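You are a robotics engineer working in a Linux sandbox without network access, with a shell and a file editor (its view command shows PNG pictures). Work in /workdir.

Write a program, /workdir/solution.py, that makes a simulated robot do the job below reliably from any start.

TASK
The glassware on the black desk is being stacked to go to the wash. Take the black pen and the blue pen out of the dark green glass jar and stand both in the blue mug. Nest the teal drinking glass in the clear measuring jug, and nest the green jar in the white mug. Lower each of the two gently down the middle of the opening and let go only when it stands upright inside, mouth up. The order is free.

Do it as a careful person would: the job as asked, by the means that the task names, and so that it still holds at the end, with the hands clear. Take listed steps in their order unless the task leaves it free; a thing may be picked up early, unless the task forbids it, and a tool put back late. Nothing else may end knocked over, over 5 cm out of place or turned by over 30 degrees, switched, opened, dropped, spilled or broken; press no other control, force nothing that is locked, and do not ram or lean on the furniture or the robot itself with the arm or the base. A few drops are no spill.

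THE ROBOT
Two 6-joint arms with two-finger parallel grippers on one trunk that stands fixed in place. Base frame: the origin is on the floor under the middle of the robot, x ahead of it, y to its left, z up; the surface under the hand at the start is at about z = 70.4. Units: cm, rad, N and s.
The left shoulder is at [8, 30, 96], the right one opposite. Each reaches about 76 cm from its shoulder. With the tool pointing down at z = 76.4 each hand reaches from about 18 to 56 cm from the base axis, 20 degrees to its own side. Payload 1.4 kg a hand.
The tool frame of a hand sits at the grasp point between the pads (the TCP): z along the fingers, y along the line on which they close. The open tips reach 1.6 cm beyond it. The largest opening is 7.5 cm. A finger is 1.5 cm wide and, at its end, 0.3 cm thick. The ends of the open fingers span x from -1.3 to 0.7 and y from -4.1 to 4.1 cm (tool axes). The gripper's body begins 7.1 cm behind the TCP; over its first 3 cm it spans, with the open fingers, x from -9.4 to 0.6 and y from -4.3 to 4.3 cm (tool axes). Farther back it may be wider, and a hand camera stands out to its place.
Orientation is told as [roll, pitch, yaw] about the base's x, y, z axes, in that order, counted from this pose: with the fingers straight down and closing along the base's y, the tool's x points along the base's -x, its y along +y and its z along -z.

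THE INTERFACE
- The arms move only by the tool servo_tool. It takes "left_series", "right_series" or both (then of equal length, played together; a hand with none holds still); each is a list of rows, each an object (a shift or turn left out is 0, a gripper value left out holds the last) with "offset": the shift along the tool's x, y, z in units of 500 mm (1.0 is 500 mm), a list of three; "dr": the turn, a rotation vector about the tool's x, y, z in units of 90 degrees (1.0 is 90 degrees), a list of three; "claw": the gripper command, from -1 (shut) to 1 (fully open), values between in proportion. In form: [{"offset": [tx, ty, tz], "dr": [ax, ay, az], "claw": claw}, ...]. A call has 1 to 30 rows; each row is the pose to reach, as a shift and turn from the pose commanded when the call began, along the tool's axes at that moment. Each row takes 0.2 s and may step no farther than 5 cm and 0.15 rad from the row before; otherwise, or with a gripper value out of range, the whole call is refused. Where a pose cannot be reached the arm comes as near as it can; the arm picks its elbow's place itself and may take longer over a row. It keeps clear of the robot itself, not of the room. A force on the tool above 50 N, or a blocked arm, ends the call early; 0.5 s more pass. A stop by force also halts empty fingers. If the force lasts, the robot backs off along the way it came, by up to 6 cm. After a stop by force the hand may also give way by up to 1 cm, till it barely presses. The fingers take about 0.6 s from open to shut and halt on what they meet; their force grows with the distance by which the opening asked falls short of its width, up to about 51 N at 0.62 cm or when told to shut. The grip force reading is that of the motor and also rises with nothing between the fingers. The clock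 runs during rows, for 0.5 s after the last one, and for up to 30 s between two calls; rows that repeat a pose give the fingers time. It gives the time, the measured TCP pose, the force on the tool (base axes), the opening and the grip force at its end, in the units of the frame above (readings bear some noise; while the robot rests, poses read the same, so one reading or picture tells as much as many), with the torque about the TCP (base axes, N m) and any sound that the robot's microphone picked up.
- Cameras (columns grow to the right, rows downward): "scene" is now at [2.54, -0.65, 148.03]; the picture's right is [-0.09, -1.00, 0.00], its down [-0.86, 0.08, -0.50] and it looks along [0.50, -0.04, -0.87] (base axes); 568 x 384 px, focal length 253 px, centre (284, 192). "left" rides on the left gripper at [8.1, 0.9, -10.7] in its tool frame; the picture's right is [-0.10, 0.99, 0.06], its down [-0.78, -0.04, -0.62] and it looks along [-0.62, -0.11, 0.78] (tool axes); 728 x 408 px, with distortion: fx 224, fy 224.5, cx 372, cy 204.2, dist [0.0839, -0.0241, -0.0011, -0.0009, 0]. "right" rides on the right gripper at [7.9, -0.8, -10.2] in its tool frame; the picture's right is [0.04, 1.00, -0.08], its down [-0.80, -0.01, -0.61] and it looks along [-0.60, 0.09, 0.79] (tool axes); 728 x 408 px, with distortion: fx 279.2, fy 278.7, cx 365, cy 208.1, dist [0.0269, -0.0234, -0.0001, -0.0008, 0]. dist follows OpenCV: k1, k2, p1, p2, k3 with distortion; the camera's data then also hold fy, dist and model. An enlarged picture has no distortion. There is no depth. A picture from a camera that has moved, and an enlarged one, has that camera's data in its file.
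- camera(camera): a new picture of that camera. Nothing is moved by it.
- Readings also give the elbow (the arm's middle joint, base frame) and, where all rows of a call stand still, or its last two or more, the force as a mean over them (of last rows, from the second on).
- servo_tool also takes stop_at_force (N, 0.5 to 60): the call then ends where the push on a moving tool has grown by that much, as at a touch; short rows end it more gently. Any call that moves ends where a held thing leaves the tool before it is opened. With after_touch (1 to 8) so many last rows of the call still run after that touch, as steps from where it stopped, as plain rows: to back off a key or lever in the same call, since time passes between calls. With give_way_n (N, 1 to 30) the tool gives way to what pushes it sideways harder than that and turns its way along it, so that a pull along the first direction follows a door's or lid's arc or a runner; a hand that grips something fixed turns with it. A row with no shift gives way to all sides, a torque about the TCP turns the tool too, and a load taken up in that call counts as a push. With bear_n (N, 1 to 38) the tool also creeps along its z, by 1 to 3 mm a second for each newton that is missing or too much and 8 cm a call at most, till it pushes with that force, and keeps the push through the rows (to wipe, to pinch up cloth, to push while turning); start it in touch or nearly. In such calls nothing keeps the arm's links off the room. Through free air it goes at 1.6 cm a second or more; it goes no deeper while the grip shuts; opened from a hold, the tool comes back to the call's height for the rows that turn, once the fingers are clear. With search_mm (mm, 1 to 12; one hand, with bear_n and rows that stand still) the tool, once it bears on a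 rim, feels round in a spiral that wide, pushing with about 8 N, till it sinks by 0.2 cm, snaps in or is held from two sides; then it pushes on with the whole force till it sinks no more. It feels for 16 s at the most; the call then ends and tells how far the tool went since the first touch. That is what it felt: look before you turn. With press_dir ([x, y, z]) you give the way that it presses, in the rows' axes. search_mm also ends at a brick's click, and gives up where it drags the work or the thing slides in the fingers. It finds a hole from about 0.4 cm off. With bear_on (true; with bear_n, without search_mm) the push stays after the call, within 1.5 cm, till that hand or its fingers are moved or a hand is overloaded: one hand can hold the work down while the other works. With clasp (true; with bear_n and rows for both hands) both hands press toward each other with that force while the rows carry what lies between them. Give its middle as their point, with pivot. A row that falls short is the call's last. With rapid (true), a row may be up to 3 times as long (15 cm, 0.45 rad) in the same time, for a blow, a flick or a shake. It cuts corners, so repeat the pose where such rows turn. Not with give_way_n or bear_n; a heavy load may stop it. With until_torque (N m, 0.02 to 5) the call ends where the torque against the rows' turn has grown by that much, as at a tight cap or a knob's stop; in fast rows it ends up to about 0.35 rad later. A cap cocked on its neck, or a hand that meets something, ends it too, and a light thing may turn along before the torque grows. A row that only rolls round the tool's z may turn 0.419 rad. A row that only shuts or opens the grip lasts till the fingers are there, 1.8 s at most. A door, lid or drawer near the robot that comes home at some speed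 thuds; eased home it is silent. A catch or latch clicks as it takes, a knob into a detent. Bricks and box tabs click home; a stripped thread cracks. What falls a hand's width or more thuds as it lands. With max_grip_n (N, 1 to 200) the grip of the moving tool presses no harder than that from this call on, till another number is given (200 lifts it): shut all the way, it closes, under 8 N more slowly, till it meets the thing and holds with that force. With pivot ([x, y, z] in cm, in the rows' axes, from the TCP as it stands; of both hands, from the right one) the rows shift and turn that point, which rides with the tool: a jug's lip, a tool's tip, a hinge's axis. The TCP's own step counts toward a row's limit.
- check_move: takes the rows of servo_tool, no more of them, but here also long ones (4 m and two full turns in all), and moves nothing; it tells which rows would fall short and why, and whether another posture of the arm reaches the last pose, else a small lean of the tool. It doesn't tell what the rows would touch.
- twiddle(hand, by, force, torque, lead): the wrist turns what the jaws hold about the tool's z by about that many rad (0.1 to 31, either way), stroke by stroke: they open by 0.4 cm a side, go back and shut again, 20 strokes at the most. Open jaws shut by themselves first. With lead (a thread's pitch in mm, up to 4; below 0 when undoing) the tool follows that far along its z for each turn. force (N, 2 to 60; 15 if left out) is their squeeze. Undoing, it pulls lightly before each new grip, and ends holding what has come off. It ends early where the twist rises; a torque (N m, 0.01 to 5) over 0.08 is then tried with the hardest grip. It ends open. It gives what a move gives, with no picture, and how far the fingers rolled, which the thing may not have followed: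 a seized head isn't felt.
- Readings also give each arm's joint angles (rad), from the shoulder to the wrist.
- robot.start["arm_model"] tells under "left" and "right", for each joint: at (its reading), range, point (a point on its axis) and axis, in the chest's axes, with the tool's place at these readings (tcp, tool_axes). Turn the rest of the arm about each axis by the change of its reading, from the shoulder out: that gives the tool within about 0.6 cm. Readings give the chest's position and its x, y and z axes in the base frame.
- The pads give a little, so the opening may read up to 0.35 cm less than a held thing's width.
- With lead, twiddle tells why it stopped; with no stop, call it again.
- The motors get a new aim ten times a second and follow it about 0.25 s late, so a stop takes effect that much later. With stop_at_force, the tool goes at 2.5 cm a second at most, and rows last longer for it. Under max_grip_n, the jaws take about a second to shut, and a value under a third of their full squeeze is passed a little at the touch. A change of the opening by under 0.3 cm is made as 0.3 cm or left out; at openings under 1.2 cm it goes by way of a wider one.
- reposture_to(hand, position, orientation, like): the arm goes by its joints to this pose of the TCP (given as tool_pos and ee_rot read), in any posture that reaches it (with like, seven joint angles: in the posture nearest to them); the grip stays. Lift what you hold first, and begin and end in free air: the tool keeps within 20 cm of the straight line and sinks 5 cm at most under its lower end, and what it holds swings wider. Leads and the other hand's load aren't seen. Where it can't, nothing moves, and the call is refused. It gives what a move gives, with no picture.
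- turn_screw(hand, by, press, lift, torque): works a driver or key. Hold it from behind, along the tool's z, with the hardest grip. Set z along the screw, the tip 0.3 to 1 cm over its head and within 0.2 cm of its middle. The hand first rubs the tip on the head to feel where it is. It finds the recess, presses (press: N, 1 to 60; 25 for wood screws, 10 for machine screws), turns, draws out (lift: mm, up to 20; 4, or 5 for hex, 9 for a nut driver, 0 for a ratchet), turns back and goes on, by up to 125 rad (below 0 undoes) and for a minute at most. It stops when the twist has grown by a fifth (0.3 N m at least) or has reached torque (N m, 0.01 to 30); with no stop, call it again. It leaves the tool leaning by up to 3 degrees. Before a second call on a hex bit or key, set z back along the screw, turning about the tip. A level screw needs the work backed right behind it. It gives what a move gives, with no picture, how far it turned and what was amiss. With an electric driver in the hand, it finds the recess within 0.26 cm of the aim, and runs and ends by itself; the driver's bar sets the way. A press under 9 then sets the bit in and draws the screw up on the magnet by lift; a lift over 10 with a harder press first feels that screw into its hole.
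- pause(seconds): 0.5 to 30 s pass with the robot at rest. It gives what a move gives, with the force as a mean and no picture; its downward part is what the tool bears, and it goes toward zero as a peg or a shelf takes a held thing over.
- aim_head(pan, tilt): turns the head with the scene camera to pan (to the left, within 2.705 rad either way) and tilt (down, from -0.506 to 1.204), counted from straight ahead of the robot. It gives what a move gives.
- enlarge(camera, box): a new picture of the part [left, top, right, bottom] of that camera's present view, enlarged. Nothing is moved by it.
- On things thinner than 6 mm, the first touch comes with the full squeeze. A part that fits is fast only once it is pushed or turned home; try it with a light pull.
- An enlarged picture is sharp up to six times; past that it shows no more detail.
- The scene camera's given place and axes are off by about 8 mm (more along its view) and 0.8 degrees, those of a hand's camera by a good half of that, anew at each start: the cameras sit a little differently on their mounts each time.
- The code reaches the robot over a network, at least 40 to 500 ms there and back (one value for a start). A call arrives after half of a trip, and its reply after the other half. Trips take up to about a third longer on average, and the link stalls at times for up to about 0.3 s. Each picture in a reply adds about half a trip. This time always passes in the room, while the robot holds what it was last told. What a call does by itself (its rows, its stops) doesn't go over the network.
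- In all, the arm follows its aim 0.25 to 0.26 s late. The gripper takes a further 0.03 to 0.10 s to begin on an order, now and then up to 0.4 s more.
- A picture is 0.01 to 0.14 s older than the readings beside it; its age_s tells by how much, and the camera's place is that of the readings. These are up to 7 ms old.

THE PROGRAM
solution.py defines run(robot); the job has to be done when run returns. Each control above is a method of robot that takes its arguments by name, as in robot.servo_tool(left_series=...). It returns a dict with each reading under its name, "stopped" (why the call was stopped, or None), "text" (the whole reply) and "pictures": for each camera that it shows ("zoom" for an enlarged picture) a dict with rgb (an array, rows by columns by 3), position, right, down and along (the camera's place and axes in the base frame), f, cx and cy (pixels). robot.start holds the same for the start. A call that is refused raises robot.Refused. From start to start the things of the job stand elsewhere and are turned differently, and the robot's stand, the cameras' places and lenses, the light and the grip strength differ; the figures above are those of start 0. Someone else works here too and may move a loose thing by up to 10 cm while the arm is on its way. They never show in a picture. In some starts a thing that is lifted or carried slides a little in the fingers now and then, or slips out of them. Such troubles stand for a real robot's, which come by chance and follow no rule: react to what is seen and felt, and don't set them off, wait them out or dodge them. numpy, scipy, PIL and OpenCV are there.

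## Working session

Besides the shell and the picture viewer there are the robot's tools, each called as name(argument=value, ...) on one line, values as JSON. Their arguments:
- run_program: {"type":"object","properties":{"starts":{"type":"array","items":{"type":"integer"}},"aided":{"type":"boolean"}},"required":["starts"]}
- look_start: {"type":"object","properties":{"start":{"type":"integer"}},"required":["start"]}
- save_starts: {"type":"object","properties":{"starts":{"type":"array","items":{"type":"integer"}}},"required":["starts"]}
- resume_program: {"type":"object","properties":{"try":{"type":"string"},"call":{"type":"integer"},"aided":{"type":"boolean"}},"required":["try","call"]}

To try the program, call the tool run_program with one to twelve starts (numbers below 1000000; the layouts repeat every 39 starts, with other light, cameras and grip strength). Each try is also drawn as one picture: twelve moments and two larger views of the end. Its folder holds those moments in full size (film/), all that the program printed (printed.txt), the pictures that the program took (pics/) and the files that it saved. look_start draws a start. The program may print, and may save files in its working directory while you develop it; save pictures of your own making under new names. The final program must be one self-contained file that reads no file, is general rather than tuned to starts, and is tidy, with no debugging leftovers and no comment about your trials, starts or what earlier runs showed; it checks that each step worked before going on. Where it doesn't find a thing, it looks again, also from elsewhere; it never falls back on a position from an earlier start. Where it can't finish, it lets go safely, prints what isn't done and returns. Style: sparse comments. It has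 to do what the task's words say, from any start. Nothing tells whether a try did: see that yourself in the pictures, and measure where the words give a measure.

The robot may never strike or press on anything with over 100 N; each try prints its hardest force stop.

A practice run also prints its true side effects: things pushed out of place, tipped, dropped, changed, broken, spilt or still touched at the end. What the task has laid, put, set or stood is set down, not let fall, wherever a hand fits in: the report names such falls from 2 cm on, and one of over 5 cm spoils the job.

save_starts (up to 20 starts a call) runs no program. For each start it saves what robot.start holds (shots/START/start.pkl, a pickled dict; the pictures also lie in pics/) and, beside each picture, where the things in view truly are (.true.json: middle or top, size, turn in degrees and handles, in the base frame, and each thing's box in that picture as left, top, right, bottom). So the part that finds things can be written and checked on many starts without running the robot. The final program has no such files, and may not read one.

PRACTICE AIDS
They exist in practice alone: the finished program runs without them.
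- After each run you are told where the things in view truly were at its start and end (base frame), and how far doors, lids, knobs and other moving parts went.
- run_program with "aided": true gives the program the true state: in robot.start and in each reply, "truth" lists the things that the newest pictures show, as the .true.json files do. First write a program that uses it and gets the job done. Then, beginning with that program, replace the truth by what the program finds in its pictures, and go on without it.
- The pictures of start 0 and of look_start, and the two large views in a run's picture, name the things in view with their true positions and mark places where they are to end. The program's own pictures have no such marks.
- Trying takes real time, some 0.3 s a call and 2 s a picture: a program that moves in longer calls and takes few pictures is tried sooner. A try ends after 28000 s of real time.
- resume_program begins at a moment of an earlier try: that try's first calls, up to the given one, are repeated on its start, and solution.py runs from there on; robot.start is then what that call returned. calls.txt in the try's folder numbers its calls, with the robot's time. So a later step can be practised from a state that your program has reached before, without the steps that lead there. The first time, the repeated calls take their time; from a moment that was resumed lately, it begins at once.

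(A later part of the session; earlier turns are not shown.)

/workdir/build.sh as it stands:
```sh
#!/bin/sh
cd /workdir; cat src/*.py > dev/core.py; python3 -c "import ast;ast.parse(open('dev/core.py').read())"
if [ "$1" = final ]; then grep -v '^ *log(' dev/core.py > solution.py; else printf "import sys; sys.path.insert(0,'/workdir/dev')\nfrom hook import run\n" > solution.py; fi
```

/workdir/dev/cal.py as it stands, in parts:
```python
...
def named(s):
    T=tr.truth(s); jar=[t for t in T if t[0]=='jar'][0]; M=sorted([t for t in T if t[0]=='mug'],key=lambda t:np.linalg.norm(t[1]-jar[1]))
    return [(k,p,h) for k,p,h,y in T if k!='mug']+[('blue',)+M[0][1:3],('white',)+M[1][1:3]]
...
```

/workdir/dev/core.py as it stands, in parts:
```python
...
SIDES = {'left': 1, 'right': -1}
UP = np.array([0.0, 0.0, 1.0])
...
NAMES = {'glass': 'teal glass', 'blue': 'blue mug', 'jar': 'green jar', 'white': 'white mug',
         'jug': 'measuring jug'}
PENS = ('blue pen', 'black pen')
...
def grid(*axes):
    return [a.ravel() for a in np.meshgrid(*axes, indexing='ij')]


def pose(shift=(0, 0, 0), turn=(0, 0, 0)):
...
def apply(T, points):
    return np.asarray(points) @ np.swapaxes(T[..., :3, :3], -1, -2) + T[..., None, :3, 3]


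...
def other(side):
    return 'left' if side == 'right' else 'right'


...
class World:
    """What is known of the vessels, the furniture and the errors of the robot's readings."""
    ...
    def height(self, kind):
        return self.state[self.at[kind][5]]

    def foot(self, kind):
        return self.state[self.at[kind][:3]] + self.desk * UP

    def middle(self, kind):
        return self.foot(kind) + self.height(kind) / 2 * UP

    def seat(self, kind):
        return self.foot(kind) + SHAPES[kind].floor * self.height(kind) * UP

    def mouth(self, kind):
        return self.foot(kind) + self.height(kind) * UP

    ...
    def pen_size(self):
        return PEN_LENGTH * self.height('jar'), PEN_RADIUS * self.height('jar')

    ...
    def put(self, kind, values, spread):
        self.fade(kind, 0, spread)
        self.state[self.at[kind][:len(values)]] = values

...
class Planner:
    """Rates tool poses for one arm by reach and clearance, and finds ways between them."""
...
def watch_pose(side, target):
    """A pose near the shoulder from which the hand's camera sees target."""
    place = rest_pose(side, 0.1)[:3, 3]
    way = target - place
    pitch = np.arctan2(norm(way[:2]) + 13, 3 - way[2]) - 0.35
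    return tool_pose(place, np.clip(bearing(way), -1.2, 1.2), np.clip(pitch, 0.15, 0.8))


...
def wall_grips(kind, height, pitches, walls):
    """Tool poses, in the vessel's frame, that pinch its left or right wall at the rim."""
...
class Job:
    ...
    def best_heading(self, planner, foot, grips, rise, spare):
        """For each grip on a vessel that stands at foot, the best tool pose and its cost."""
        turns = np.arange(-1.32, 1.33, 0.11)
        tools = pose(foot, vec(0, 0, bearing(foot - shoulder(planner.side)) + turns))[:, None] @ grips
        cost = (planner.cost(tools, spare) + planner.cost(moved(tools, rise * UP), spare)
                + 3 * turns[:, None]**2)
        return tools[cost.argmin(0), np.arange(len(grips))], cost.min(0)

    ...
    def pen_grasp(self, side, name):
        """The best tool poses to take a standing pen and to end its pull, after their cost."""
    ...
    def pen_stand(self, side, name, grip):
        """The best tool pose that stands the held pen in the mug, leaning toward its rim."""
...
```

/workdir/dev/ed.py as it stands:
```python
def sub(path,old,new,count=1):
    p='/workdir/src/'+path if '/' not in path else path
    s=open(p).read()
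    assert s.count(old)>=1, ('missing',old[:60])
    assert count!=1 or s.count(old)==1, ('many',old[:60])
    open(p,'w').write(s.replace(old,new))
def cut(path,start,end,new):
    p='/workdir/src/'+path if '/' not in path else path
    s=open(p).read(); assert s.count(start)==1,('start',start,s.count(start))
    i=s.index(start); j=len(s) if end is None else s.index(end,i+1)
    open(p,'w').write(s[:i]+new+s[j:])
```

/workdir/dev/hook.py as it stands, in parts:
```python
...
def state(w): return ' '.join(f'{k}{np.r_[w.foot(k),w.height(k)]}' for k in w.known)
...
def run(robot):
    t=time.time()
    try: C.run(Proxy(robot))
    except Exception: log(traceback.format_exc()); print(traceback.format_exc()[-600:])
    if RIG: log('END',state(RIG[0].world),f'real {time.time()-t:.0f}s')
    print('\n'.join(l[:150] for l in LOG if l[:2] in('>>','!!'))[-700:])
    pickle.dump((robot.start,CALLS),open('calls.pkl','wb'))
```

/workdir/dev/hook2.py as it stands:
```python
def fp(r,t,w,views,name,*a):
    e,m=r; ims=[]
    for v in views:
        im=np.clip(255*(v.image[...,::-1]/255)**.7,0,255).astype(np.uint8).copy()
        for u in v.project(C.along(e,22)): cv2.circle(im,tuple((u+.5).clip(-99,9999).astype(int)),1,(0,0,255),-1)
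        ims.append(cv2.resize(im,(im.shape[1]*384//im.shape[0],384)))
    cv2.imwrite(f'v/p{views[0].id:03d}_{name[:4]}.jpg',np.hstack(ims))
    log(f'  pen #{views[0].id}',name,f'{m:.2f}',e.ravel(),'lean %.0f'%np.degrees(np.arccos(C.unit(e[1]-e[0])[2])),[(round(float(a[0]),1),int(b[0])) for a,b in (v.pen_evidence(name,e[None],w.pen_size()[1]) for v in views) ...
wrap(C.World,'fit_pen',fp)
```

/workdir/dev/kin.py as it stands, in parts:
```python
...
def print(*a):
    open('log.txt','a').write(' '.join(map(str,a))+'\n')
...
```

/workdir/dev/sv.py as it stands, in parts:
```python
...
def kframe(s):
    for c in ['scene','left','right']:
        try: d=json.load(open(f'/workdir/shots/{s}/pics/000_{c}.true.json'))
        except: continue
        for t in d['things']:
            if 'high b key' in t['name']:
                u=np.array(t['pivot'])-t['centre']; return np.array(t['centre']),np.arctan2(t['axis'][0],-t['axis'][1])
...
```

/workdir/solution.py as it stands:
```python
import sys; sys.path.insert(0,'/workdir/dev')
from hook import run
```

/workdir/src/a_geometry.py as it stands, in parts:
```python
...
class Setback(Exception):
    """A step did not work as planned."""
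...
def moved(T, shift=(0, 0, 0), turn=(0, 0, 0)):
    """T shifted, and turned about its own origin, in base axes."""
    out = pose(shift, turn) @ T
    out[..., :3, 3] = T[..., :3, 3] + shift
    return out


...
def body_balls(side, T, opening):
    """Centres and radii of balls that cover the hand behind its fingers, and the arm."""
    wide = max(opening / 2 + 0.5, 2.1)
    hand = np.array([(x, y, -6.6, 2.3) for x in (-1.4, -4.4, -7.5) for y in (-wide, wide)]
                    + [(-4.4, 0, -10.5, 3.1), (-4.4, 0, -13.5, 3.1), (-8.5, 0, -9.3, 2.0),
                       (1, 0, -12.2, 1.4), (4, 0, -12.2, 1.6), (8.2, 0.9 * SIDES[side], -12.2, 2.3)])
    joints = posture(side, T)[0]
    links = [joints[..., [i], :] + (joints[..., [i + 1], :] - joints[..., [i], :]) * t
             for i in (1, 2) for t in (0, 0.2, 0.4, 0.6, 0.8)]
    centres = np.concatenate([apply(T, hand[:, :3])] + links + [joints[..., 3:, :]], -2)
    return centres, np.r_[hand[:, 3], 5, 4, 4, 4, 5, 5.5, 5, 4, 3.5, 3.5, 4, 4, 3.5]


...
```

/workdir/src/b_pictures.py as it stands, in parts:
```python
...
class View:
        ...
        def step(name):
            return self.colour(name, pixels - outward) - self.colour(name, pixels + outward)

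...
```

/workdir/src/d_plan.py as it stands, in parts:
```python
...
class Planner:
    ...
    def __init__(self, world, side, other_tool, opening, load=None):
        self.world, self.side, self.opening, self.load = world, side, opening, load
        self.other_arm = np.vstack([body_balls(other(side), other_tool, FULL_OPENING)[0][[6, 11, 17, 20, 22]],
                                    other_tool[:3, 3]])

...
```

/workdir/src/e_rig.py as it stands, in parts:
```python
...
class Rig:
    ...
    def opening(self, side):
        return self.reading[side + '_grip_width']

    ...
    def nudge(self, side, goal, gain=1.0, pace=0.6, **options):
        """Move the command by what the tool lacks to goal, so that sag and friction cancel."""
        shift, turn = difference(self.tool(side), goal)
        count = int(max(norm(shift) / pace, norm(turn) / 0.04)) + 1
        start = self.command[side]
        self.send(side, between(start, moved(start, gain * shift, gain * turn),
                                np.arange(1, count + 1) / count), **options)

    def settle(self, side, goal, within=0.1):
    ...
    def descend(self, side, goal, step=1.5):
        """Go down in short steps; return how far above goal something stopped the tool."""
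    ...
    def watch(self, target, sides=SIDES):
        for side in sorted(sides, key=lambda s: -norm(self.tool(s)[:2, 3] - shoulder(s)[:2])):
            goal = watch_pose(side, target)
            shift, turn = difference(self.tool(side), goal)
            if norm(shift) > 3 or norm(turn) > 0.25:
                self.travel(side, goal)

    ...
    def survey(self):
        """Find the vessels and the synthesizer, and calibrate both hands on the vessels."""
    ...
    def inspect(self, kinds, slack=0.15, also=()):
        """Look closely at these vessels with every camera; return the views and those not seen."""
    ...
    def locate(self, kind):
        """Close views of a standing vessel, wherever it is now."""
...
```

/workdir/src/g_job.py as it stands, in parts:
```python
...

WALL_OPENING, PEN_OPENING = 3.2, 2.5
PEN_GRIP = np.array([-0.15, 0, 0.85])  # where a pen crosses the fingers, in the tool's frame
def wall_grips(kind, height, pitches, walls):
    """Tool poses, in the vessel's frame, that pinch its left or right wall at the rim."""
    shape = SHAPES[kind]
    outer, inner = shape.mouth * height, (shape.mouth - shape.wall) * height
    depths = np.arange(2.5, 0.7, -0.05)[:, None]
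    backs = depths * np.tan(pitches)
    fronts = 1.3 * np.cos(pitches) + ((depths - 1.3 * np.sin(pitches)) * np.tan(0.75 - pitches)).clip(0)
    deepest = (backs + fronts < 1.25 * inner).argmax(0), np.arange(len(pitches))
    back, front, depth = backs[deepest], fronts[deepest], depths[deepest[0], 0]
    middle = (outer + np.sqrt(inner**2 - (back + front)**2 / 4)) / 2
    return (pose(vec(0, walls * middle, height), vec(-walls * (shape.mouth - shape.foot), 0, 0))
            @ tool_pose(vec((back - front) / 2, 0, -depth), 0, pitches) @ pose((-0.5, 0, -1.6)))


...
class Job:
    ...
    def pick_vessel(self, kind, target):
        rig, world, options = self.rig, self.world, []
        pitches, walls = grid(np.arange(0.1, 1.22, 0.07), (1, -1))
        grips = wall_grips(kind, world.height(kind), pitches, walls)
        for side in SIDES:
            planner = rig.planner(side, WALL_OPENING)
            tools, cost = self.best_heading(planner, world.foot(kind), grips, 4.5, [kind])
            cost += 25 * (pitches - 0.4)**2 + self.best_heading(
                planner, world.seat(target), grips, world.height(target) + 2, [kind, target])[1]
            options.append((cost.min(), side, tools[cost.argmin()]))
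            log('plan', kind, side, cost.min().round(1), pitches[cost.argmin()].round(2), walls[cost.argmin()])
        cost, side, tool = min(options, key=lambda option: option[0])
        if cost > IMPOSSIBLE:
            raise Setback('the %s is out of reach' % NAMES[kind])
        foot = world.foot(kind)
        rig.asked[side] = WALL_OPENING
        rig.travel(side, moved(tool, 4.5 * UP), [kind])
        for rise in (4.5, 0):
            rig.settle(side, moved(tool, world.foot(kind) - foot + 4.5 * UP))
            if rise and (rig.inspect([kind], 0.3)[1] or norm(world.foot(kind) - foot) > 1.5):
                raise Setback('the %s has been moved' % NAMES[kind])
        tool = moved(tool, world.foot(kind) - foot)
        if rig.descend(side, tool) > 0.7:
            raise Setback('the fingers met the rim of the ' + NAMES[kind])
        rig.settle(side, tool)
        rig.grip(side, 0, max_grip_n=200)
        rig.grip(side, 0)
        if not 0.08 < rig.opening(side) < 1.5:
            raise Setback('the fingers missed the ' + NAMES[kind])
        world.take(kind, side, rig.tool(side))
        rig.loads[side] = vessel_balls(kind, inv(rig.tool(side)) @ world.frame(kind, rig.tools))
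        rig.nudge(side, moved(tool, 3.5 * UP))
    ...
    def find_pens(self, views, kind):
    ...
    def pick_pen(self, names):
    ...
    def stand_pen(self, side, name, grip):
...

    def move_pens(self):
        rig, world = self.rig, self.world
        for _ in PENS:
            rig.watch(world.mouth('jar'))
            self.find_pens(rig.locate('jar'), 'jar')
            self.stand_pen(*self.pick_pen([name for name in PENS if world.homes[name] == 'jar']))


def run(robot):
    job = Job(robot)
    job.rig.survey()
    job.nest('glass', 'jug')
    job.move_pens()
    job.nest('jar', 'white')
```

```bash
cd /workdir/dev && cat > feas.py <<'EOF'
import sys,numpy as np,time
import core as C
from cal import named
from sv import kframe
np.set_printoptions(precision=2,suppress=True,linewidth=200)
OUT=[]
C.log=lambda *a:OUT.append(a)
def world(s):
    w=C.World(); N=named(s); w.state[w.at['desk']]=N[0][1][2]
    for k,p,h in N: w.put(k,[p[0],p[1],0,0,0,h],[0]*6); w.known.append(k)
    K,yaw=kframe(s); w.synth=C.pose((K[0],K[1],w.desk),(0,0,yaw))
    feet=np.array([w.foot(k) for k in w.known]); w.depth=max(C.apply(C.inv(w.synth),feet)[:,0].max()+7,26*w.desk/77.6)
    return w
class Stub:
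    def __init__(s,w): s.world=w; s.loads=dict(left=None,right=None)
    def planner(s,side,opening=None): return C.Planner(s.world,side,C.watch_pose(C.other(side),s.target),opening or 1,s.loads[side])
def job(s):
    j=C.Job.__new__(C.Job); j.world=world(s); j.rig=Stub(j.world); return j
if __name__=='__main__':
  for s in range(39):
    try: j=job(s); w=j.world; assert len(w.known)==5
    except Exception as e: print(s,'no truth'); continue
    line=f'{s:2d}'
    for kind,target in(('glass','jug'),('jar','white')):
        j.rig.target=w.middle(target); best=[]
        pitches,walls=C.grid(np.arange(0.1,1.22,0.07),(1,-1)); g=C.wall_grips(kind,w.height(kind),pitches,walls)
        for side in C.SIDES:
            p=j.rig.planner(side,3.2); a=j.best_heading(p,w.foot(kind),g,4.5,[kind])[1]; b=j.best_heading(p,w.seat(target),g,w.height(target)+2,[kind,target])[1]
            i=(a+b+25*(pitches-.4)**2).argmin(); best.append((a[i]+b[i],side[0],pitches[i],a[i],b[i]))
        line+=' | %s %s p%.2f %3.0f %3.0f'%(kind,*min(best)[1:])
    L,r=w.pen_size(); f=w.seat('jar'); w.pens={'blue pen':np.array([f,f+L*C.UP])+(0.5,1.3,0),'black pen':np.array([f,f+L*C.UP])-(0.5,1.3,0)}
    j.rig.target=w.mouth('jar'); OUT.clear(); t=time.time()
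    (c,tool,out),side=min(((j.pen_grasp(side,'blue pen'),side) for side in C.SIDES),key=lambda o:o[0][0])
    line+=f' | pen {side[0]} {c:.0f} {[o[4] for o in OUT if o[2]==side][0]}'
    grip=C.apply(C.inv(tool),w.pens.pop('blue pen')); j.pen_stand(side,'blue pen',grip)
    print(line,'put',OUT[-1][1],f'{time.time()-t:.1f}s')
EOF
python3 feas.py
```

```text
 0 | glass r p0.38  29  29 | jar l p1.15 247  29 | pen l 27 [0.12 1.08 2.1  0.   0.63] put 22.8 0.2s
 1 | glass l p0.52  29  29 | jar l p1.15 253  29 | pen l 31 [-0.36  1.08  2.1   0.13  1.01] put 22.8 0.2s
 2 | glass l p0.80  29  29 | jar l p0.38 236  29 | pen l 23 [-0.84  0.76  2.1   0.    0.59] put 22.8 0.2s
 3 | glass l p0.59  29  29 | jar l p0.59 241  29 | pen l 31 [-0.12  0.6   1.6   0.13  1.11] put 22.8 0.2s
 4 | glass r p0.59  29  29 | jar l p1.15 252  29 | pen l 29 [-0.12  1.08  2.1   0.13  0.94] put 22.8 0.2s
 5 | glass r p0.38  29  29 | jar l p0.52 241  29 | pen l 23 [-0.    0.84  2.1   0.    0.77] put 22.8 0.2s
 6 | glass l p0.87  29  29 | jar l p1.15 507  29 | pen l 36 [-0.24  1.32  1.1   0.13  2.49] put 22.8 0.2s
 7 | glass r p0.45  29  29 | jar l p1.15 257  29 | pen l 29 [-0.12  1.    2.1   0.13  1.18] put 22.8 0.2s
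 8 | glass r p0.66  29  29 | jar l p1.15 253  29 | pen l 30 [-0.12  1.16  2.1   0.13  1.03] put 22.8 0.2s
9 no truth
10 | glass r p0.52  29  29 | jar l p1.15 264  29 | pen l 36 [-0.24  1.4   2.1   0.    1.66] put 22.8 0.2s
11 no truth
12 | glass l p0.66  29  29 | jar l p0.52 243  29 | pen l 24 [-0.24  0.76  2.1   0.    0.87] put 22.8 0.2s
13 | glass r p0.38  29  29 | jar l p0.59 250  29 | pen l 26 [-0.    1.    2.1   0.    1.18] put 22.8 0.2s
14 | glass r p0.38  29  29 | jar l p1.15 247  30 | pen l 30 [-0.24  1.24  2.1   0.    0.67] put 22.8 0.2s
15 | glass r p0.38  29  29 | jar l p0.52 240  29 | pen l 25 [-0.    0.68  1.6   0.    1.17] put 22.8 0.2s
16 | glass l p0.73  29  29 | jar l p0.45 241  29 | pen l 26 [0.36 0.52 2.1  0.26 1.3 ] put 22.8 0.2s
17 no truth
18 | glass r p0.52  29  29 | jar l p0.59 246  29 | pen l 25 [-0.12  0.92  2.1   0.    0.95] put 22.8 0.2s
19 no truth
20 no truth
21 no truth
22 | glass r p0.38  29  29 | jar l p0.59 245  29 | pen l 24 [-0.    0.84  2.1   0.    0.87] put 22.8 0.2s
23 | glass r p0.38  29  29 | jar l p0.38  35  29 | pen l 23 [-0.12  0.6   1.6   0.    0.94] put 22.8 0.2s
24 | glass r p0.38  29  29 | jar l p0.59 247  29 | pen l 24 [-0.12  0.92  2.1   0.    0.77] put 22.8 0.2s
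25 | glass r p0.45  29  29 | jar l p1.15 253  30 | pen l 27 [-0.    1.08  2.1   0.    0.97] put 22.8 0.2s
26 | glass l p0.45  29  29 | jar l p0.31 238  30 | pen l 26 [-0.84  0.92  2.1   0.    0.81] put 22.8 0.2s
27 | glass r p0.52  29  29 | jar l p1.15 257  29 | pen l 31 [-0.24  1.16  2.1   0.13  1.25] put 22.8 0.2s
28 | glass r p0.38  29  29 | jar l p0.45 239  29 | pen l 25 [-0.    1.    2.1   0.    0.75] put 22.8 0.2s
29 | glass r p0.38  29  29 | jar l p1.15 255  29 | pen l 29 [-0.12  1.24  2.1   0.    1.16] put 22.8 0.2s
30 no truth
31 | glass r p0.38  29  29 | jar l p0.66 243  29 | pen l 25 [-0.    0.76  1.6   0.    0.98] put 22.8 0.2s
32 | glass r p0.45  29  29 | jar l p1.15 260  29 | pen l 33 [-0.36  1.08  2.1   0.13  1.39] put 22.8 0.2s
33 | glass r p0.38  29  29 | jar l p1.15 247  29 | pen l 27 [-0.24  1.16  2.1   0.    0.68] put 22.8 0.2s
34 | glass r p0.45  29  29 | jar l p1.15 255  29 | pen l 30 [-0.12  1.16  2.1   0.    1.17] put 22.8 0.2s
35 | glass l p0.38  29  29 | jar l p0.31  34  29 | pen l 23 [0.6 0.6 1.6 0.  1.2] put 22.8 0.2s
36 | glass r p0.59  29  29 | jar l p1.15 481  29 | pen l 33 [-0.12  1.24  2.1   0.13  1.27] put 22.8 0.2s
37 | glass r p0.45  29  29 | jar l p1.15 252  30 | pen l 29 [-0.24  1.32  2.1   0.    1.  ] put 22.8 0.2s
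38 | glass r p0.38  29  29 | jar l p1.01 248  29 | pen l 28 [-0.12  1.08  1.6   0.    0.98] put 22.8 0.2s
```

```bash
cd /workdir/dev && python3 - <<'EOF'
from ed import *
sub('a_geometry.py',"for i in (1, 2) for t in (0, 0.2, 0.4, 0.6, 0.8)]","for i in (1, 2) for t in (0, 0.2, 0.4, 0.6, 0.8)][2:]")
sub('a_geometry.py',"np.r_[hand[:, 3], 5, 4, 4, 4, 5,","np.r_[hand[:, 3], 4, 4, 5,")
sub('d_plan.py',"[[6, 11, 17, 20, 22]]","[[6, 11, 15, 18, 20]]")
sub('/workdir/dev/feas.py',"j.rig.target=w.middle(target); best=[]","j.rig.target=w.middle(target); best=[]; w.homes=dict.fromkeys(C.PENS,'blue' if kind=='jar' else 'jar')")
sub('/workdir/dev/feas.py',"    L,r=w.pen_size();","    w.homes=dict.fromkeys(C.PENS,'jar'); L,r=w.pen_size();")
EOF
sh ../build.sh; python3 feas.py | grep -v "no truth"
```

```text
 0 | glass r p0.38   0   1 | jar l p1.01   2   0 | pen l 7 [0.12 1.08 1.1  0.   1.63] put -6.6 0.2s
 1 | glass l p0.45   1   1 | jar l p1.01   8   2 | pen l 18 [-0.24  1.08  1.1   0.13  2.  ] put -6.6 0.2s
 2 | glass r p0.38   0   1 | jar l p0.38   3   0 | pen l -4 [-0.    0.68  1.6   0.    1.08] put -6.6 0.2s
 3 | glass r p0.38   0   1 | jar l p0.66   1   0 | pen l 14 [0.12 0.84 1.6  0.   1.1 ] put -6.6 0.2s
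 4 | glass r p0.59   0   3 | jar l p1.08   4   0 | pen l 9 [-0.    1.    1.1   0.13  1.92] put -6.6 0.2s
 5 | glass r p0.31   0   1 | jar l p0.52   1   1 | pen l -3 [-0.    0.68  1.6   0.    1.27] put -6.6 0.2s
 6 | glass r p0.66   1   4 | jar l p1.15 285   0 | pen l 22 [-0.24  1.32  1.1   0.13  2.49] put -6.6 0.2s
 7 | glass r p0.45   0   2 | jar l p1.01   5   0 | pen l 13 [-0.12  1.    1.1   0.13  2.16] put -6.6 0.2s
 8 | glass r p0.66   1   5 | jar r p1.15  17   0 | pen l 9 [-0.72  1.4   2.1   0.13  1.18] put -1.8 0.2s
10 | glass r p0.52   0   2 | jar l p1.15   8   0 | pen l 21 [-0.12  1.16  1.1   0.13  2.56] put -6.6 0.2s
12 | glass r p0.38   0   1 | jar l p0.52   1   1 | pen l -2 [-0.12  0.76  1.6   0.    1.37] put -6.6 0.2s
13 | glass r p0.38   0   1 | jar l p0.66   1   0 | pen l 1 [-0.    0.68  1.6   0.13  1.66] put -2.4 0.2s
14 | glass r p0.38   0   1 | jar l p1.08   5   0 | pen l 11 [-0.12  1.08  1.1   0.13  1.63] put -6.6 0.2s
15 | glass r p0.38   0   1 | jar l p1.01   9   0 | pen l 5 [0.12 0.84 1.6  0.   1.17] put -6.6 0.2s
16 | glass l p0.73   1   6 | jar l p0.45   1   0 | pen l -1 [0.36 0.6  1.6  0.13 1.68] put -6.6 0.2s
18 | glass r p0.52   0   2 | jar l p0.80   4   0 | pen l -0 [-0.12  0.68  1.6   0.13  1.44] put -6.6 0.2s
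22 | glass r p0.31   0   1 | jar l p0.59   1   1 | pen l -2 [-0.    0.76  1.6   0.    1.37] put -6.6 0.2s
23 | glass r p0.38   0   1 | jar r p0.87   2   0 | pen l -3 [-0.    0.76  1.6   0.    0.93] put -6.6 0.2s
24 | glass r p0.38   0   1 | jar l p0.94   4   0 | pen l -0 [-0.12  0.84  1.6   0.    1.27] put -6.6 0.2s
25 | glass r p0.45   0   2 | jar l p1.01  11   0 | pen l 5 [-0.12  0.92  1.1   0.13  1.94] put -6.6 0.2s
26 | glass l p0.38   0   1 | jar l p0.52   2   2 | pen l 3 [-0.84  0.84  1.6   0.    1.3 ] put -6.6 0.2s
27 | glass r p0.52   0   2 | jar l p1.15   6   0 | pen l 13 [-0.    1.08  1.1   0.26  2.21] put -6.6 0.2s
28 | glass r p0.38   0   1 | jar l p0.45   9   0 | pen l 13 [0.12 0.6  2.1  0.   0.75] put -6.6 0.2s
29 | glass r p0.31   0   1 | jar l p1.08   9   0 | pen l 9 [0.12 1.   1.1  0.13 2.09] put -6.6 0.2s
31 | glass r p0.38   0   1 | jar r p0.94   2   0 | pen l -3 [-0.    0.76  1.6   0.    0.98] put -6.6 0.2s
32 | glass r p0.45   0   2 | jar l p1.08   6   0 | pen l 11 [-0.12  1.08  1.1   0.13  2.36] put -6.6 0.2s
33 | glass r p0.38   0   1 | jar l p1.01   3   0 | pen l 4 [-0.    0.92  1.1   0.13  1.64] put -6.6 0.2s
34 | glass r p0.45   0   2 | jar l p1.01  12   0 | pen l 8 [-0.    1.    1.1   0.13  2.13] put -6.6 0.2s
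35 | glass l p0.38   0   1 | jar l p0.59   1   1 | pen l 3 [0.6  0.76 1.6  0.   1.15] put -6.6 0.2s
36 | glass r p0.52   0   3 | jar l p1.15 253   0 | pen l 17 [-0.    1.24  1.1   0.13  2.25] put -6.6 0.2s
37 | glass r p0.38   0   2 | jar l p1.08   4   0 | pen l 10 [-0.12  1.08  1.1   0.13  1.93] put -6.6 0.2s
38 | glass r p0.38   0   1 | jar l p1.01  27   0 | pen l 5 [-0.12  1.08  1.1   0.    1.48] put -6.6 0.2s
```

```bash
cd /workdir/dev && python3 - <<'EOF'
from ed import *
sub('g_job.py',"backs + fronts < 1.25 * inner","backs + fronts < 1.45 * inner")
sub('g_job.py',"np.arange(2.5, 0.7, -0.05)","np.arange(2.5, 0.5, -0.05)")
sub('g_job.py',"WALL_OPENING, PEN_OPENING = 3.2, 2.5","WALL_OPENING, PEN_OPENING = 4.0, 2.5")
sub('g_job.py',"np.arange(0.1, 1.22, 0.07)","np.arange(0.1, 1.41, 0.05)")
sub('/workdir/dev/feas.py',"np.arange(0.1,1.22,0.07)","np.arange(0.1,1.41,0.05)")
EOF
sh ../build.sh; python3 feas.py | grep -E "^( 6|36|38| 0|10)"
```

```text
 0 | glass r p0.35   0   1 | jar l p1.00   4   0 | pen l 7 [0.12 1.08 1.1  0.   1.63] put -6.6 0.2s
 6 | glass r p0.65   0   4 | jar l p1.35  11   1 | pen l 22 [-0.24  1.32  1.1   0.13  2.49] put -6.6 0.2s
10 | glass r p0.50   0   2 | jar l p1.15  11   0 | pen l 21 [-0.12  1.16  1.1   0.13  2.56] put -6.6 0.2s
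36 | glass r p0.55   0   3 | jar r p1.35   9   3 | pen l 17 [-0.    1.24  1.1   0.13  2.25] put -6.6 0.2s
38 | glass r p0.35   0   1 | jar l p1.05  27   0 | pen l 5 [-0.12  1.08  1.1   0.    1.48] put -6.6 0.2s
/workdir/dev/core.py:1118: RuntimeWarning: invalid value encountered in sqrt
  middle = (outer + np.sqrt(inner**2 - (back + front)**2 / 4)) / 2
```

run_program(starts=[0], aided=true)

```text
start 0: the program ran to its end; ended at 73 s after 49 calls; force stops 0; side effects: none; picture: runs/007_start0/film.png
truly, at the start (base frame, cm): pen middle [70.6, 7.0, 78.2], turned -122.0 degrees; mug middle [57.8, -3.1, 74.8], turned 86.0 degrees; pen middle [71.9, 4.3, 78.2], turned 84.0 degrees; drinking glass middle [41.3, -34.5, 77.0], turned 40.0 degrees; measuring jug middle [40.8, -15.0, 77.8], turned 60.0 degrees; pen jar middle [71.0, 5.8, 75.9], turned 83.0 degrees; mug middle [45.2, 10.2, 74.8], turned 10.0 degrees; synthesizer high e key middle [50.0, 29.8, 80.2], turned to -0.0 degrees (shut 0.0, open 4.0); synthesizer high f key middle [49.8, 27.6, 80.2], turned to -0.0 degrees (shut 0.0, open 4.0); synthesizer high d key middle [50.2, 32.1, 80.2], turned to -0.0 degrees (shut 0.0, open 4.0); synthesizer high g key middle [49.5, 25.3, 80.2], turned to -0.0 degrees (shut 0.0, open 4.0); synthesizer high c key middle [50.4, 34.3, 80.2], turned to -0.0 degrees (shut 0.0, open 4.0); synthesizer high a key middle [49.3, 23.1, 80.2], turned to -0.0 degrees (shut 0.0, open 4.0); synthesizer mid b key middle [50.7, 36.6, 80.2], turned to -0.0 degrees (shut 0.0, open 4.0); synthesizer high b key middle [49.1, 20.8, 80.2], turned to -0.0 degrees (shut 0.0, open 4.0); synthesizer high d sharp key middle [54.2, 30.5, 81.1], turned to -0.0 degrees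 (shut 0.0, open 4.0)
truly, at the end (base frame, cm): pen middle [70.6, 7.0, 78.2], turned -122.0 degrees; mug middle [57.8, -3.1, 74.8], turned 86.0 degrees; pen middle [71.9, 4.3, 78.2], turned 84.0 degrees; drinking glass middle [36.0, -42.8, 77.0], turned 46.0 degrees; measuring jug middle [40.8, -15.0, 77.8], turned 60.0 degrees; pen jar middle [71.0, 5.8, 75.9], turned 83.0 degrees; mug middle [45.2, 10.2, 74.8], turned 10.0 degrees; note pad middle [49.3, -43.8, 70.9], turned -73.0 degrees; memory stick middle [53.2, -30.5, 70.8], turned -73.0 degrees; computer mouse middle [36.6, -54.3, 72.2], turned -65.0 degrees; note block middle [55.8, -55.4, 73.9], turned -81.0 degrees; coiled data cable middle [57.7, -15.2, 70.5]; synthesizer high d key middle [50.2, 32.1, 80.2], turned to -0.0 degrees (shut 0.0, open 4.0); synthesizer high e key middle [50.0, 29.8, 80.2], turned to -0.0 degrees (shut 0.0, open 4.0); synthesizer high c key middle [50.4, 34.3, 80.2], turned to -0.0 degrees (shut 0.0, open 4.0); synthesizer high f key middle [49.8, 27.6, 80.2], turned to -0.0 degrees (shut 0.0, open 4.0)
truly, parts that move: synthesizer high e key turns from 0 (shut) to 4 (open) degrees: -0 at the start, -0 to -0 on the way, -0 at the end; synthesizer high f key turns from 0 (shut) to 4 (open) degrees: -0 at the start, -0 to -0 on the way, -0 at the end; synthesizer high d key turns from 0 (shut) to 4 (open) degrees: -0 at the start, -0 to -0 on the way, -0 at the end; synthesizer high g key turns from 0 (shut) to 4 (open) degrees: -0 at the start, -0 to -0 on the way, -0 at the end; synthesizer high c key turns from 0 (shut) to 4 (open) degrees: -0 at the start, -0 to -0 on the way, -0 at the end; synthesizer high a key turns from 0 (shut) to 4 (open) degrees: -0 at the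 start, -0 to -0 on the way, -0 at the end; synthesizer mid b key turns from 0 (shut) to 4 (open) degrees: -0 at the start, -0 to -0 on the way, -0 at the end; synthesizer high b key turns from 0 (shut) to 4 (open) degrees: -0 at the start, -0 to -0 on the way, -0 at the end
Traceback (most recent call last):
  File "/workdir/dev/hook.py", line 54, in run
    try: C.run(Proxy(robot))
         ~~~~~^^^^^^^^^^^^^^
  File "/workdir/dev/core.py", line 1350, in run
    job.nest('glass', 'jug')
    ~~~~~~~~^^^^^^^^^^^^^^^^
  File "/workdir/dev/core.py", line 1222, in nest
    self.lower_vessel(self.pick_vessel(kind, target), kind, target)
                      ~~~~~~~~~~~~~~~~^^^^^^^^^^^^^^
  File "/workdir/dev/core.py", line 1169, in pick_vessel
    raise Setback('the %s has been moved' % NAMES[kind])
core.Setback: the teal glass has been moved
```

```bash
cd /workdir/dev && python3 - <<'EOF'
from ed import *
sub('g_job.py',"np.arange(2.5, 0.5, -0.05)","np.arange(2.5, 0.2, -0.05)")
cut('g_job.py','''        for rise in (4.5, 0):''','''        if rig.descend(side, tool) > 0.7:
            raise Setback('the fingers met the rim''','''        rig.settle(side, moved(tool, 4.5 * UP), 0.3)
        if rig.inspect([kind], 0.3)[1] or norm(world.foot(kind) - foot) > 1.5:
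            raise Setback('the %s has been moved' % NAMES[kind])
        tool = moved(tool, world.foot(kind) - foot)
        rig.settle(side, moved(tool, 3.5 * UP), 0.15)
''')
cut('g_job.py','''    def move_pens(self):''',None,'''    def move_pens(self):
        rig, world = self.rig, self.world
        while 'jar' in world.homes.values():
            rig.watch(world.mouth('jar'))
            self.find_pens(rig.locate('jar'), 'jar')
            self.stand_pen(*self.pick_pen([name for name in PENS if world.homes[name] == 'jar']))

    def attempt(self, step, *things):
        for _ in range(3):
            try:
                return step(*things)
            except Setback as trouble:
                print(trouble)
                if any(load is not None for load in self.rig.loads.values()):
                    raise
                for side in SIDES:
                    if self.rig.asked[side] == 0:
                        self.rig.grip(side, self.rig.opening(side) + 1.5)
                        self.rig.nudge(side, moved(self.rig.tool(side), 5 * UP))


def run(robot):
    job = Job(robot)
    job.rig.survey()
    job.attempt(job.nest, 'glass', 'jug')
    job.attempt(job.move_pens)
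    job.attempt(job.nest, 'jar', 'white')
''')
sub('/workdir/dev/hook.py',"print(traceback.format_exc()[-600:])","print(traceback.format_exc()[-200:])")
EOF
sh ../build.sh; cut -c1-190 ../runs/007_start0/log.txt | grep -v cand | tail -32
```

```text
  obs #31 left f221 glass:0.97/30 blue:0.78/36 jar:0.71/48 white:0.86/56 jug:0.60/48 desk 70.81 [-0.4  0.  -0.3  0.7 -0.2 -0.2] 0.1s
SYNTH (array([48.85, 21.08, 70.81]), np.float64(-0.1)) 0.5s glass[ 41.26 -33.92  70.81  13.35] blue[57.28 -4.12 70.81  8.78] jar[70.12  6.35 70.81 11.18] white[42.94 10.37 70.81  8.85] jug[ 
  route right [ 27. -32. 106.] [ 27. -32. 106.] [ 27. -32. 106.] [ 27. -32. 106.] head 0.49 pitch 0.39 0.1s
  route left [ 26.  34. 106.] [ 26.  33. 106.] [ 27.  33. 106.] [ 27.  32. 106.] head -1.20 pitch 0.80 0.1s
  obs #35 scene f1355 glass:0.88/25 blue:1.00/30 jug:0.71/48 desk 70.81 0.1s
  obs #36 left f879 glass:0.92/25 blue:0.88/49 white:0.87/23 jug:0.56/48 desk 70.81 [-0.3  0.1  0.8 -0.5 -1.  -0.4] 0.1s
  obs #37 right f687 glass:1.00/24 blue:1.00/20 white:0.82/56 jug:0.79/48 desk 70.77 [ 0.1  0.5 -0.1  0.9  0.2  0.5] 0.1s
  obs #38 scene f1387 glass:0.98/48 jug:0.70/20 desk 70.77 0.1s
  obs #39 left f1252 glass:0.88/25 jug:0.60/30 desk 70.79 [-0.4  0.2  0.8 -0.5 -1.  -0.4] 0.0s
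  obs #40 right f793 glass:0.90/48 jug:0.63/19 desk 70.78 [ 0.   0.5 -0.1  0.9  0.2  0.4] 0.1s
 . #40 plan glass left 275.4 1.4 1
 . #40 plan glass right 1.1 0.35 -1
  route right [ 27. -32. 106.] [ 31. -34. 100.] [ 36. -36.  94.] [ 40. -37.  88.] head -0.11 pitch 0.35 0.1s
  settled #46 right [-0.   -0.05  0.16] [-0.1 -0.3 -0.3] F [3.3, -0.4, 0.6]
  obs #47 scene f1387 glass:0.00/45 jug:0.70/20 desk 70.79 0.1s
  obs #48 left f1252 glass:0.04/27 jug:0.60/30 desk 70.79 [-0.5  0.2  0.8 -0.5 -1.  -0.4] 0.1s
  obs #49 right f439 glass:0.00/45 blue:1.00/25 jar:0.60/10 jug:0.53/17 desk 70.67 [-0.1  0.5  0.4  0.9 -0.1  0.7] 0.2s
Traceback (most recent call last):
  File "/workdir/dev/hook.py", line 54, in run
    try: C.run(Proxy(robot))
         ~~~~~^^^^^^^^^^^^^^
  File "/workdir/dev/core.py", line 1350, in run
    job.nest('glass', 'jug')
    ~~~~~~~~^^^^^^^^^^^^^^^^
  File "/workdir/dev/core.py", line 1222, in nest
    self.lower_vessel(self.pick_vessel(kind, target), kind, target)
                      ~~~~~~~~~~~~~~~~^^^^^^^^^^^^^^
  File "/workdir/dev/core.py", line 1169, in pick_vessel
    raise Setback('the %s has been moved' % NAMES[kind])
core.Setback: the teal glass has been moved

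END glass[ 41.21 -33.91  70.78  13.33] blue[57.28 -4.27 70.78  8.78] jar[70.19  6.21 70.78 11.17] white[43.05 10.32 70.78  8.82] jug[ 39.77 -15.84  70.78  14.8 ] real 91s
```

run_program(starts=[0], aided=true)

```text
start 0: the program ran to its end; ended at 204 s after 144 calls; force stops 1, the hardest at 50 N; side effects: none; picture: runs/008_start0/film.png
truly, at the start (base frame, cm): pen middle [70.6, 7.0, 78.2], turned -122.0 degrees; mug middle [57.8, -3.1, 74.8], turned 86.0 degrees; pen middle [71.9, 4.3, 78.2], turned 84.0 degrees; drinking glass middle [41.3, -34.5, 77.0], turned 40.0 degrees; measuring jug middle [40.8, -15.0, 77.8], turned 60.0 degrees; pen jar middle [71.0, 5.8, 75.9], turned 83.0 degrees; mug middle [45.2, 10.2, 74.8], turned 10.0 degrees; synthesizer high e key middle [50.0, 29.8, 80.2], turned to -0.0 degrees (shut 0.0, open 4.0); synthesizer high f key middle [49.8, 27.6, 80.2], turned to -0.0 degrees (shut 0.0, open 4.0); synthesizer high d key middle [50.2, 32.1, 80.2], turned to -0.0 degrees (shut 0.0, open 4.0); synthesizer high g key middle [49.5, 25.3, 80.2], turned to -0.0 degrees (shut 0.0, open 4.0); synthesizer high c key middle [50.4, 34.3, 80.2], turned to -0.0 degrees (shut 0.0, open 4.0); synthesizer high a key middle [49.3, 23.1, 80.2], turned to -0.0 degrees (shut 0.0, open 4.0); synthesizer mid b key middle [50.7, 36.6, 80.2], turned to -0.0 degrees (shut 0.0, open 4.0); synthesizer high b key middle [49.1, 20.8, 80.2], turned to -0.0 degrees (shut 0.0, open 4.0); synthesizer high d sharp key middle [54.2, 30.5, 81.1], turned to -0.0 degrees (shut 0.0, open 4.0)
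truly, at the end (base frame, cm): pen middle [70.6, 7.0, 78.2], turned -122.0 degrees; mug middle [57.8, -3.1, 74.8], turned 86.0 degrees; pen middle [71.9, 4.3, 78.2], turned 84.0 degrees; drinking glass middle [39.8, -16.6, 77.4], turned 64.0 degrees; measuring jug middle [40.8, -15.0, 77.8], turned 60.0 degrees; pen jar middle [71.0, 5.8, 75.9], turned 83.0 degrees; mug middle [45.2, 10.2, 74.8], turned 10.0 degrees; synthesizer high e key middle [50.0, 29.8, 80.2], turned to -0.0 degrees (shut 0.0, open 4.0); synthesizer high f key middle [49.8, 27.6, 80.2], turned to -0.0 degrees (shut 0.0, open 4.0); synthesizer high d key middle [50.2, 32.1, 80.2], turned to -0.0 degrees (shut 0.0, open 4.0); synthesizer high g key middle [49.5, 25.3, 80.2], turned to -0.0 degrees (shut 0.0, open 4.0); synthesizer high c key middle [50.4, 34.3, 80.2], turned to -0.0 degrees (shut 0.0, open 4.0); synthesizer high a key middle [49.3, 23.1, 80.2], turned to -0.0 degrees (shut 0.0, open 4.0); synthesizer mid b key middle [50.7, 36.6, 80.2], turned to -0.0 degrees (shut 0.0, open 4.0); synthesizer high b key middle [49.1, 20.8, 80.2], turned to -0.0 degrees (shut 0.0, open 4.0); synthesizer mid a key middle [50.9, 38.8, 80.2], turned to -0.0 degrees (shut 0.0, open 4.0)
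truly, parts that move: synthesizer high e key turns from 0 (shut) to 4 (open) degrees: -0 at the start, -0 to -0 on the way, -0 at the end; synthesizer high f key turns from 0 (shut) to 4 (open) degrees: -0 at the start, -0 to -0 on the way, -0 at the end; synthesizer high d key turns from 0 (shut) to 4 (open) degrees: -0 at the start, -0 to -0 on the way, -0 at the end; synthesizer high g key turns from 0 (shut) to 4 (open) degrees: -0 at the start, -0 to -0 on the way, -0 at the end; synthesizer high c key turns from 0 (shut) to 4 (open) degrees: -0 at the start, -0 to -0 on the way, -0 at the end; synthesizer high a key turns from 0 (shut) to 4 (open) degrees: -0 at the start, -0 to -0 on the way, -0 at the end; synthesizer mid b key turns from 0 (shut) to 4 (open) degrees: -0 at the start, -0 to -0 on the way, -0 at the end; synthesizer high b key turns from 0 (shut) to 4 (open) degrees: -0 at the start, -0 to -0 on the way, -0 at the end
!! #109 stopped stopped in row 16 (left hand): the force on the tool passed its limit at 50 N (the readings are from after the stop); the commanded po
>> #109 stopped in row 16 (left hand): the force on the tool passed its limit at 50 N (the readings are from after the stop); the commanded pose is no
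>> #116 the left hand is held back
>> #124 the left hand is held back
>> #132 the green jar is out of reach
>> #138 the green jar is out of reach
>> #144 the green jar is out of reach
```

```bash
cd /workdir/runs/008_start0; awk '/obs #49/{f=1} f' log.txt | grep -v -E "cand|adopt" | cut -c1-200 | sed 's/ desk / d/; s/ [0-9.]*s$//' | head -105; grep "!! #109" log.txt
```

```text
!! #109 stopped stopped in row 16 (left hand): the force on the tool passed its limit at 50 N (the readings are from after the stop); the commanded pose is now the measured one
```

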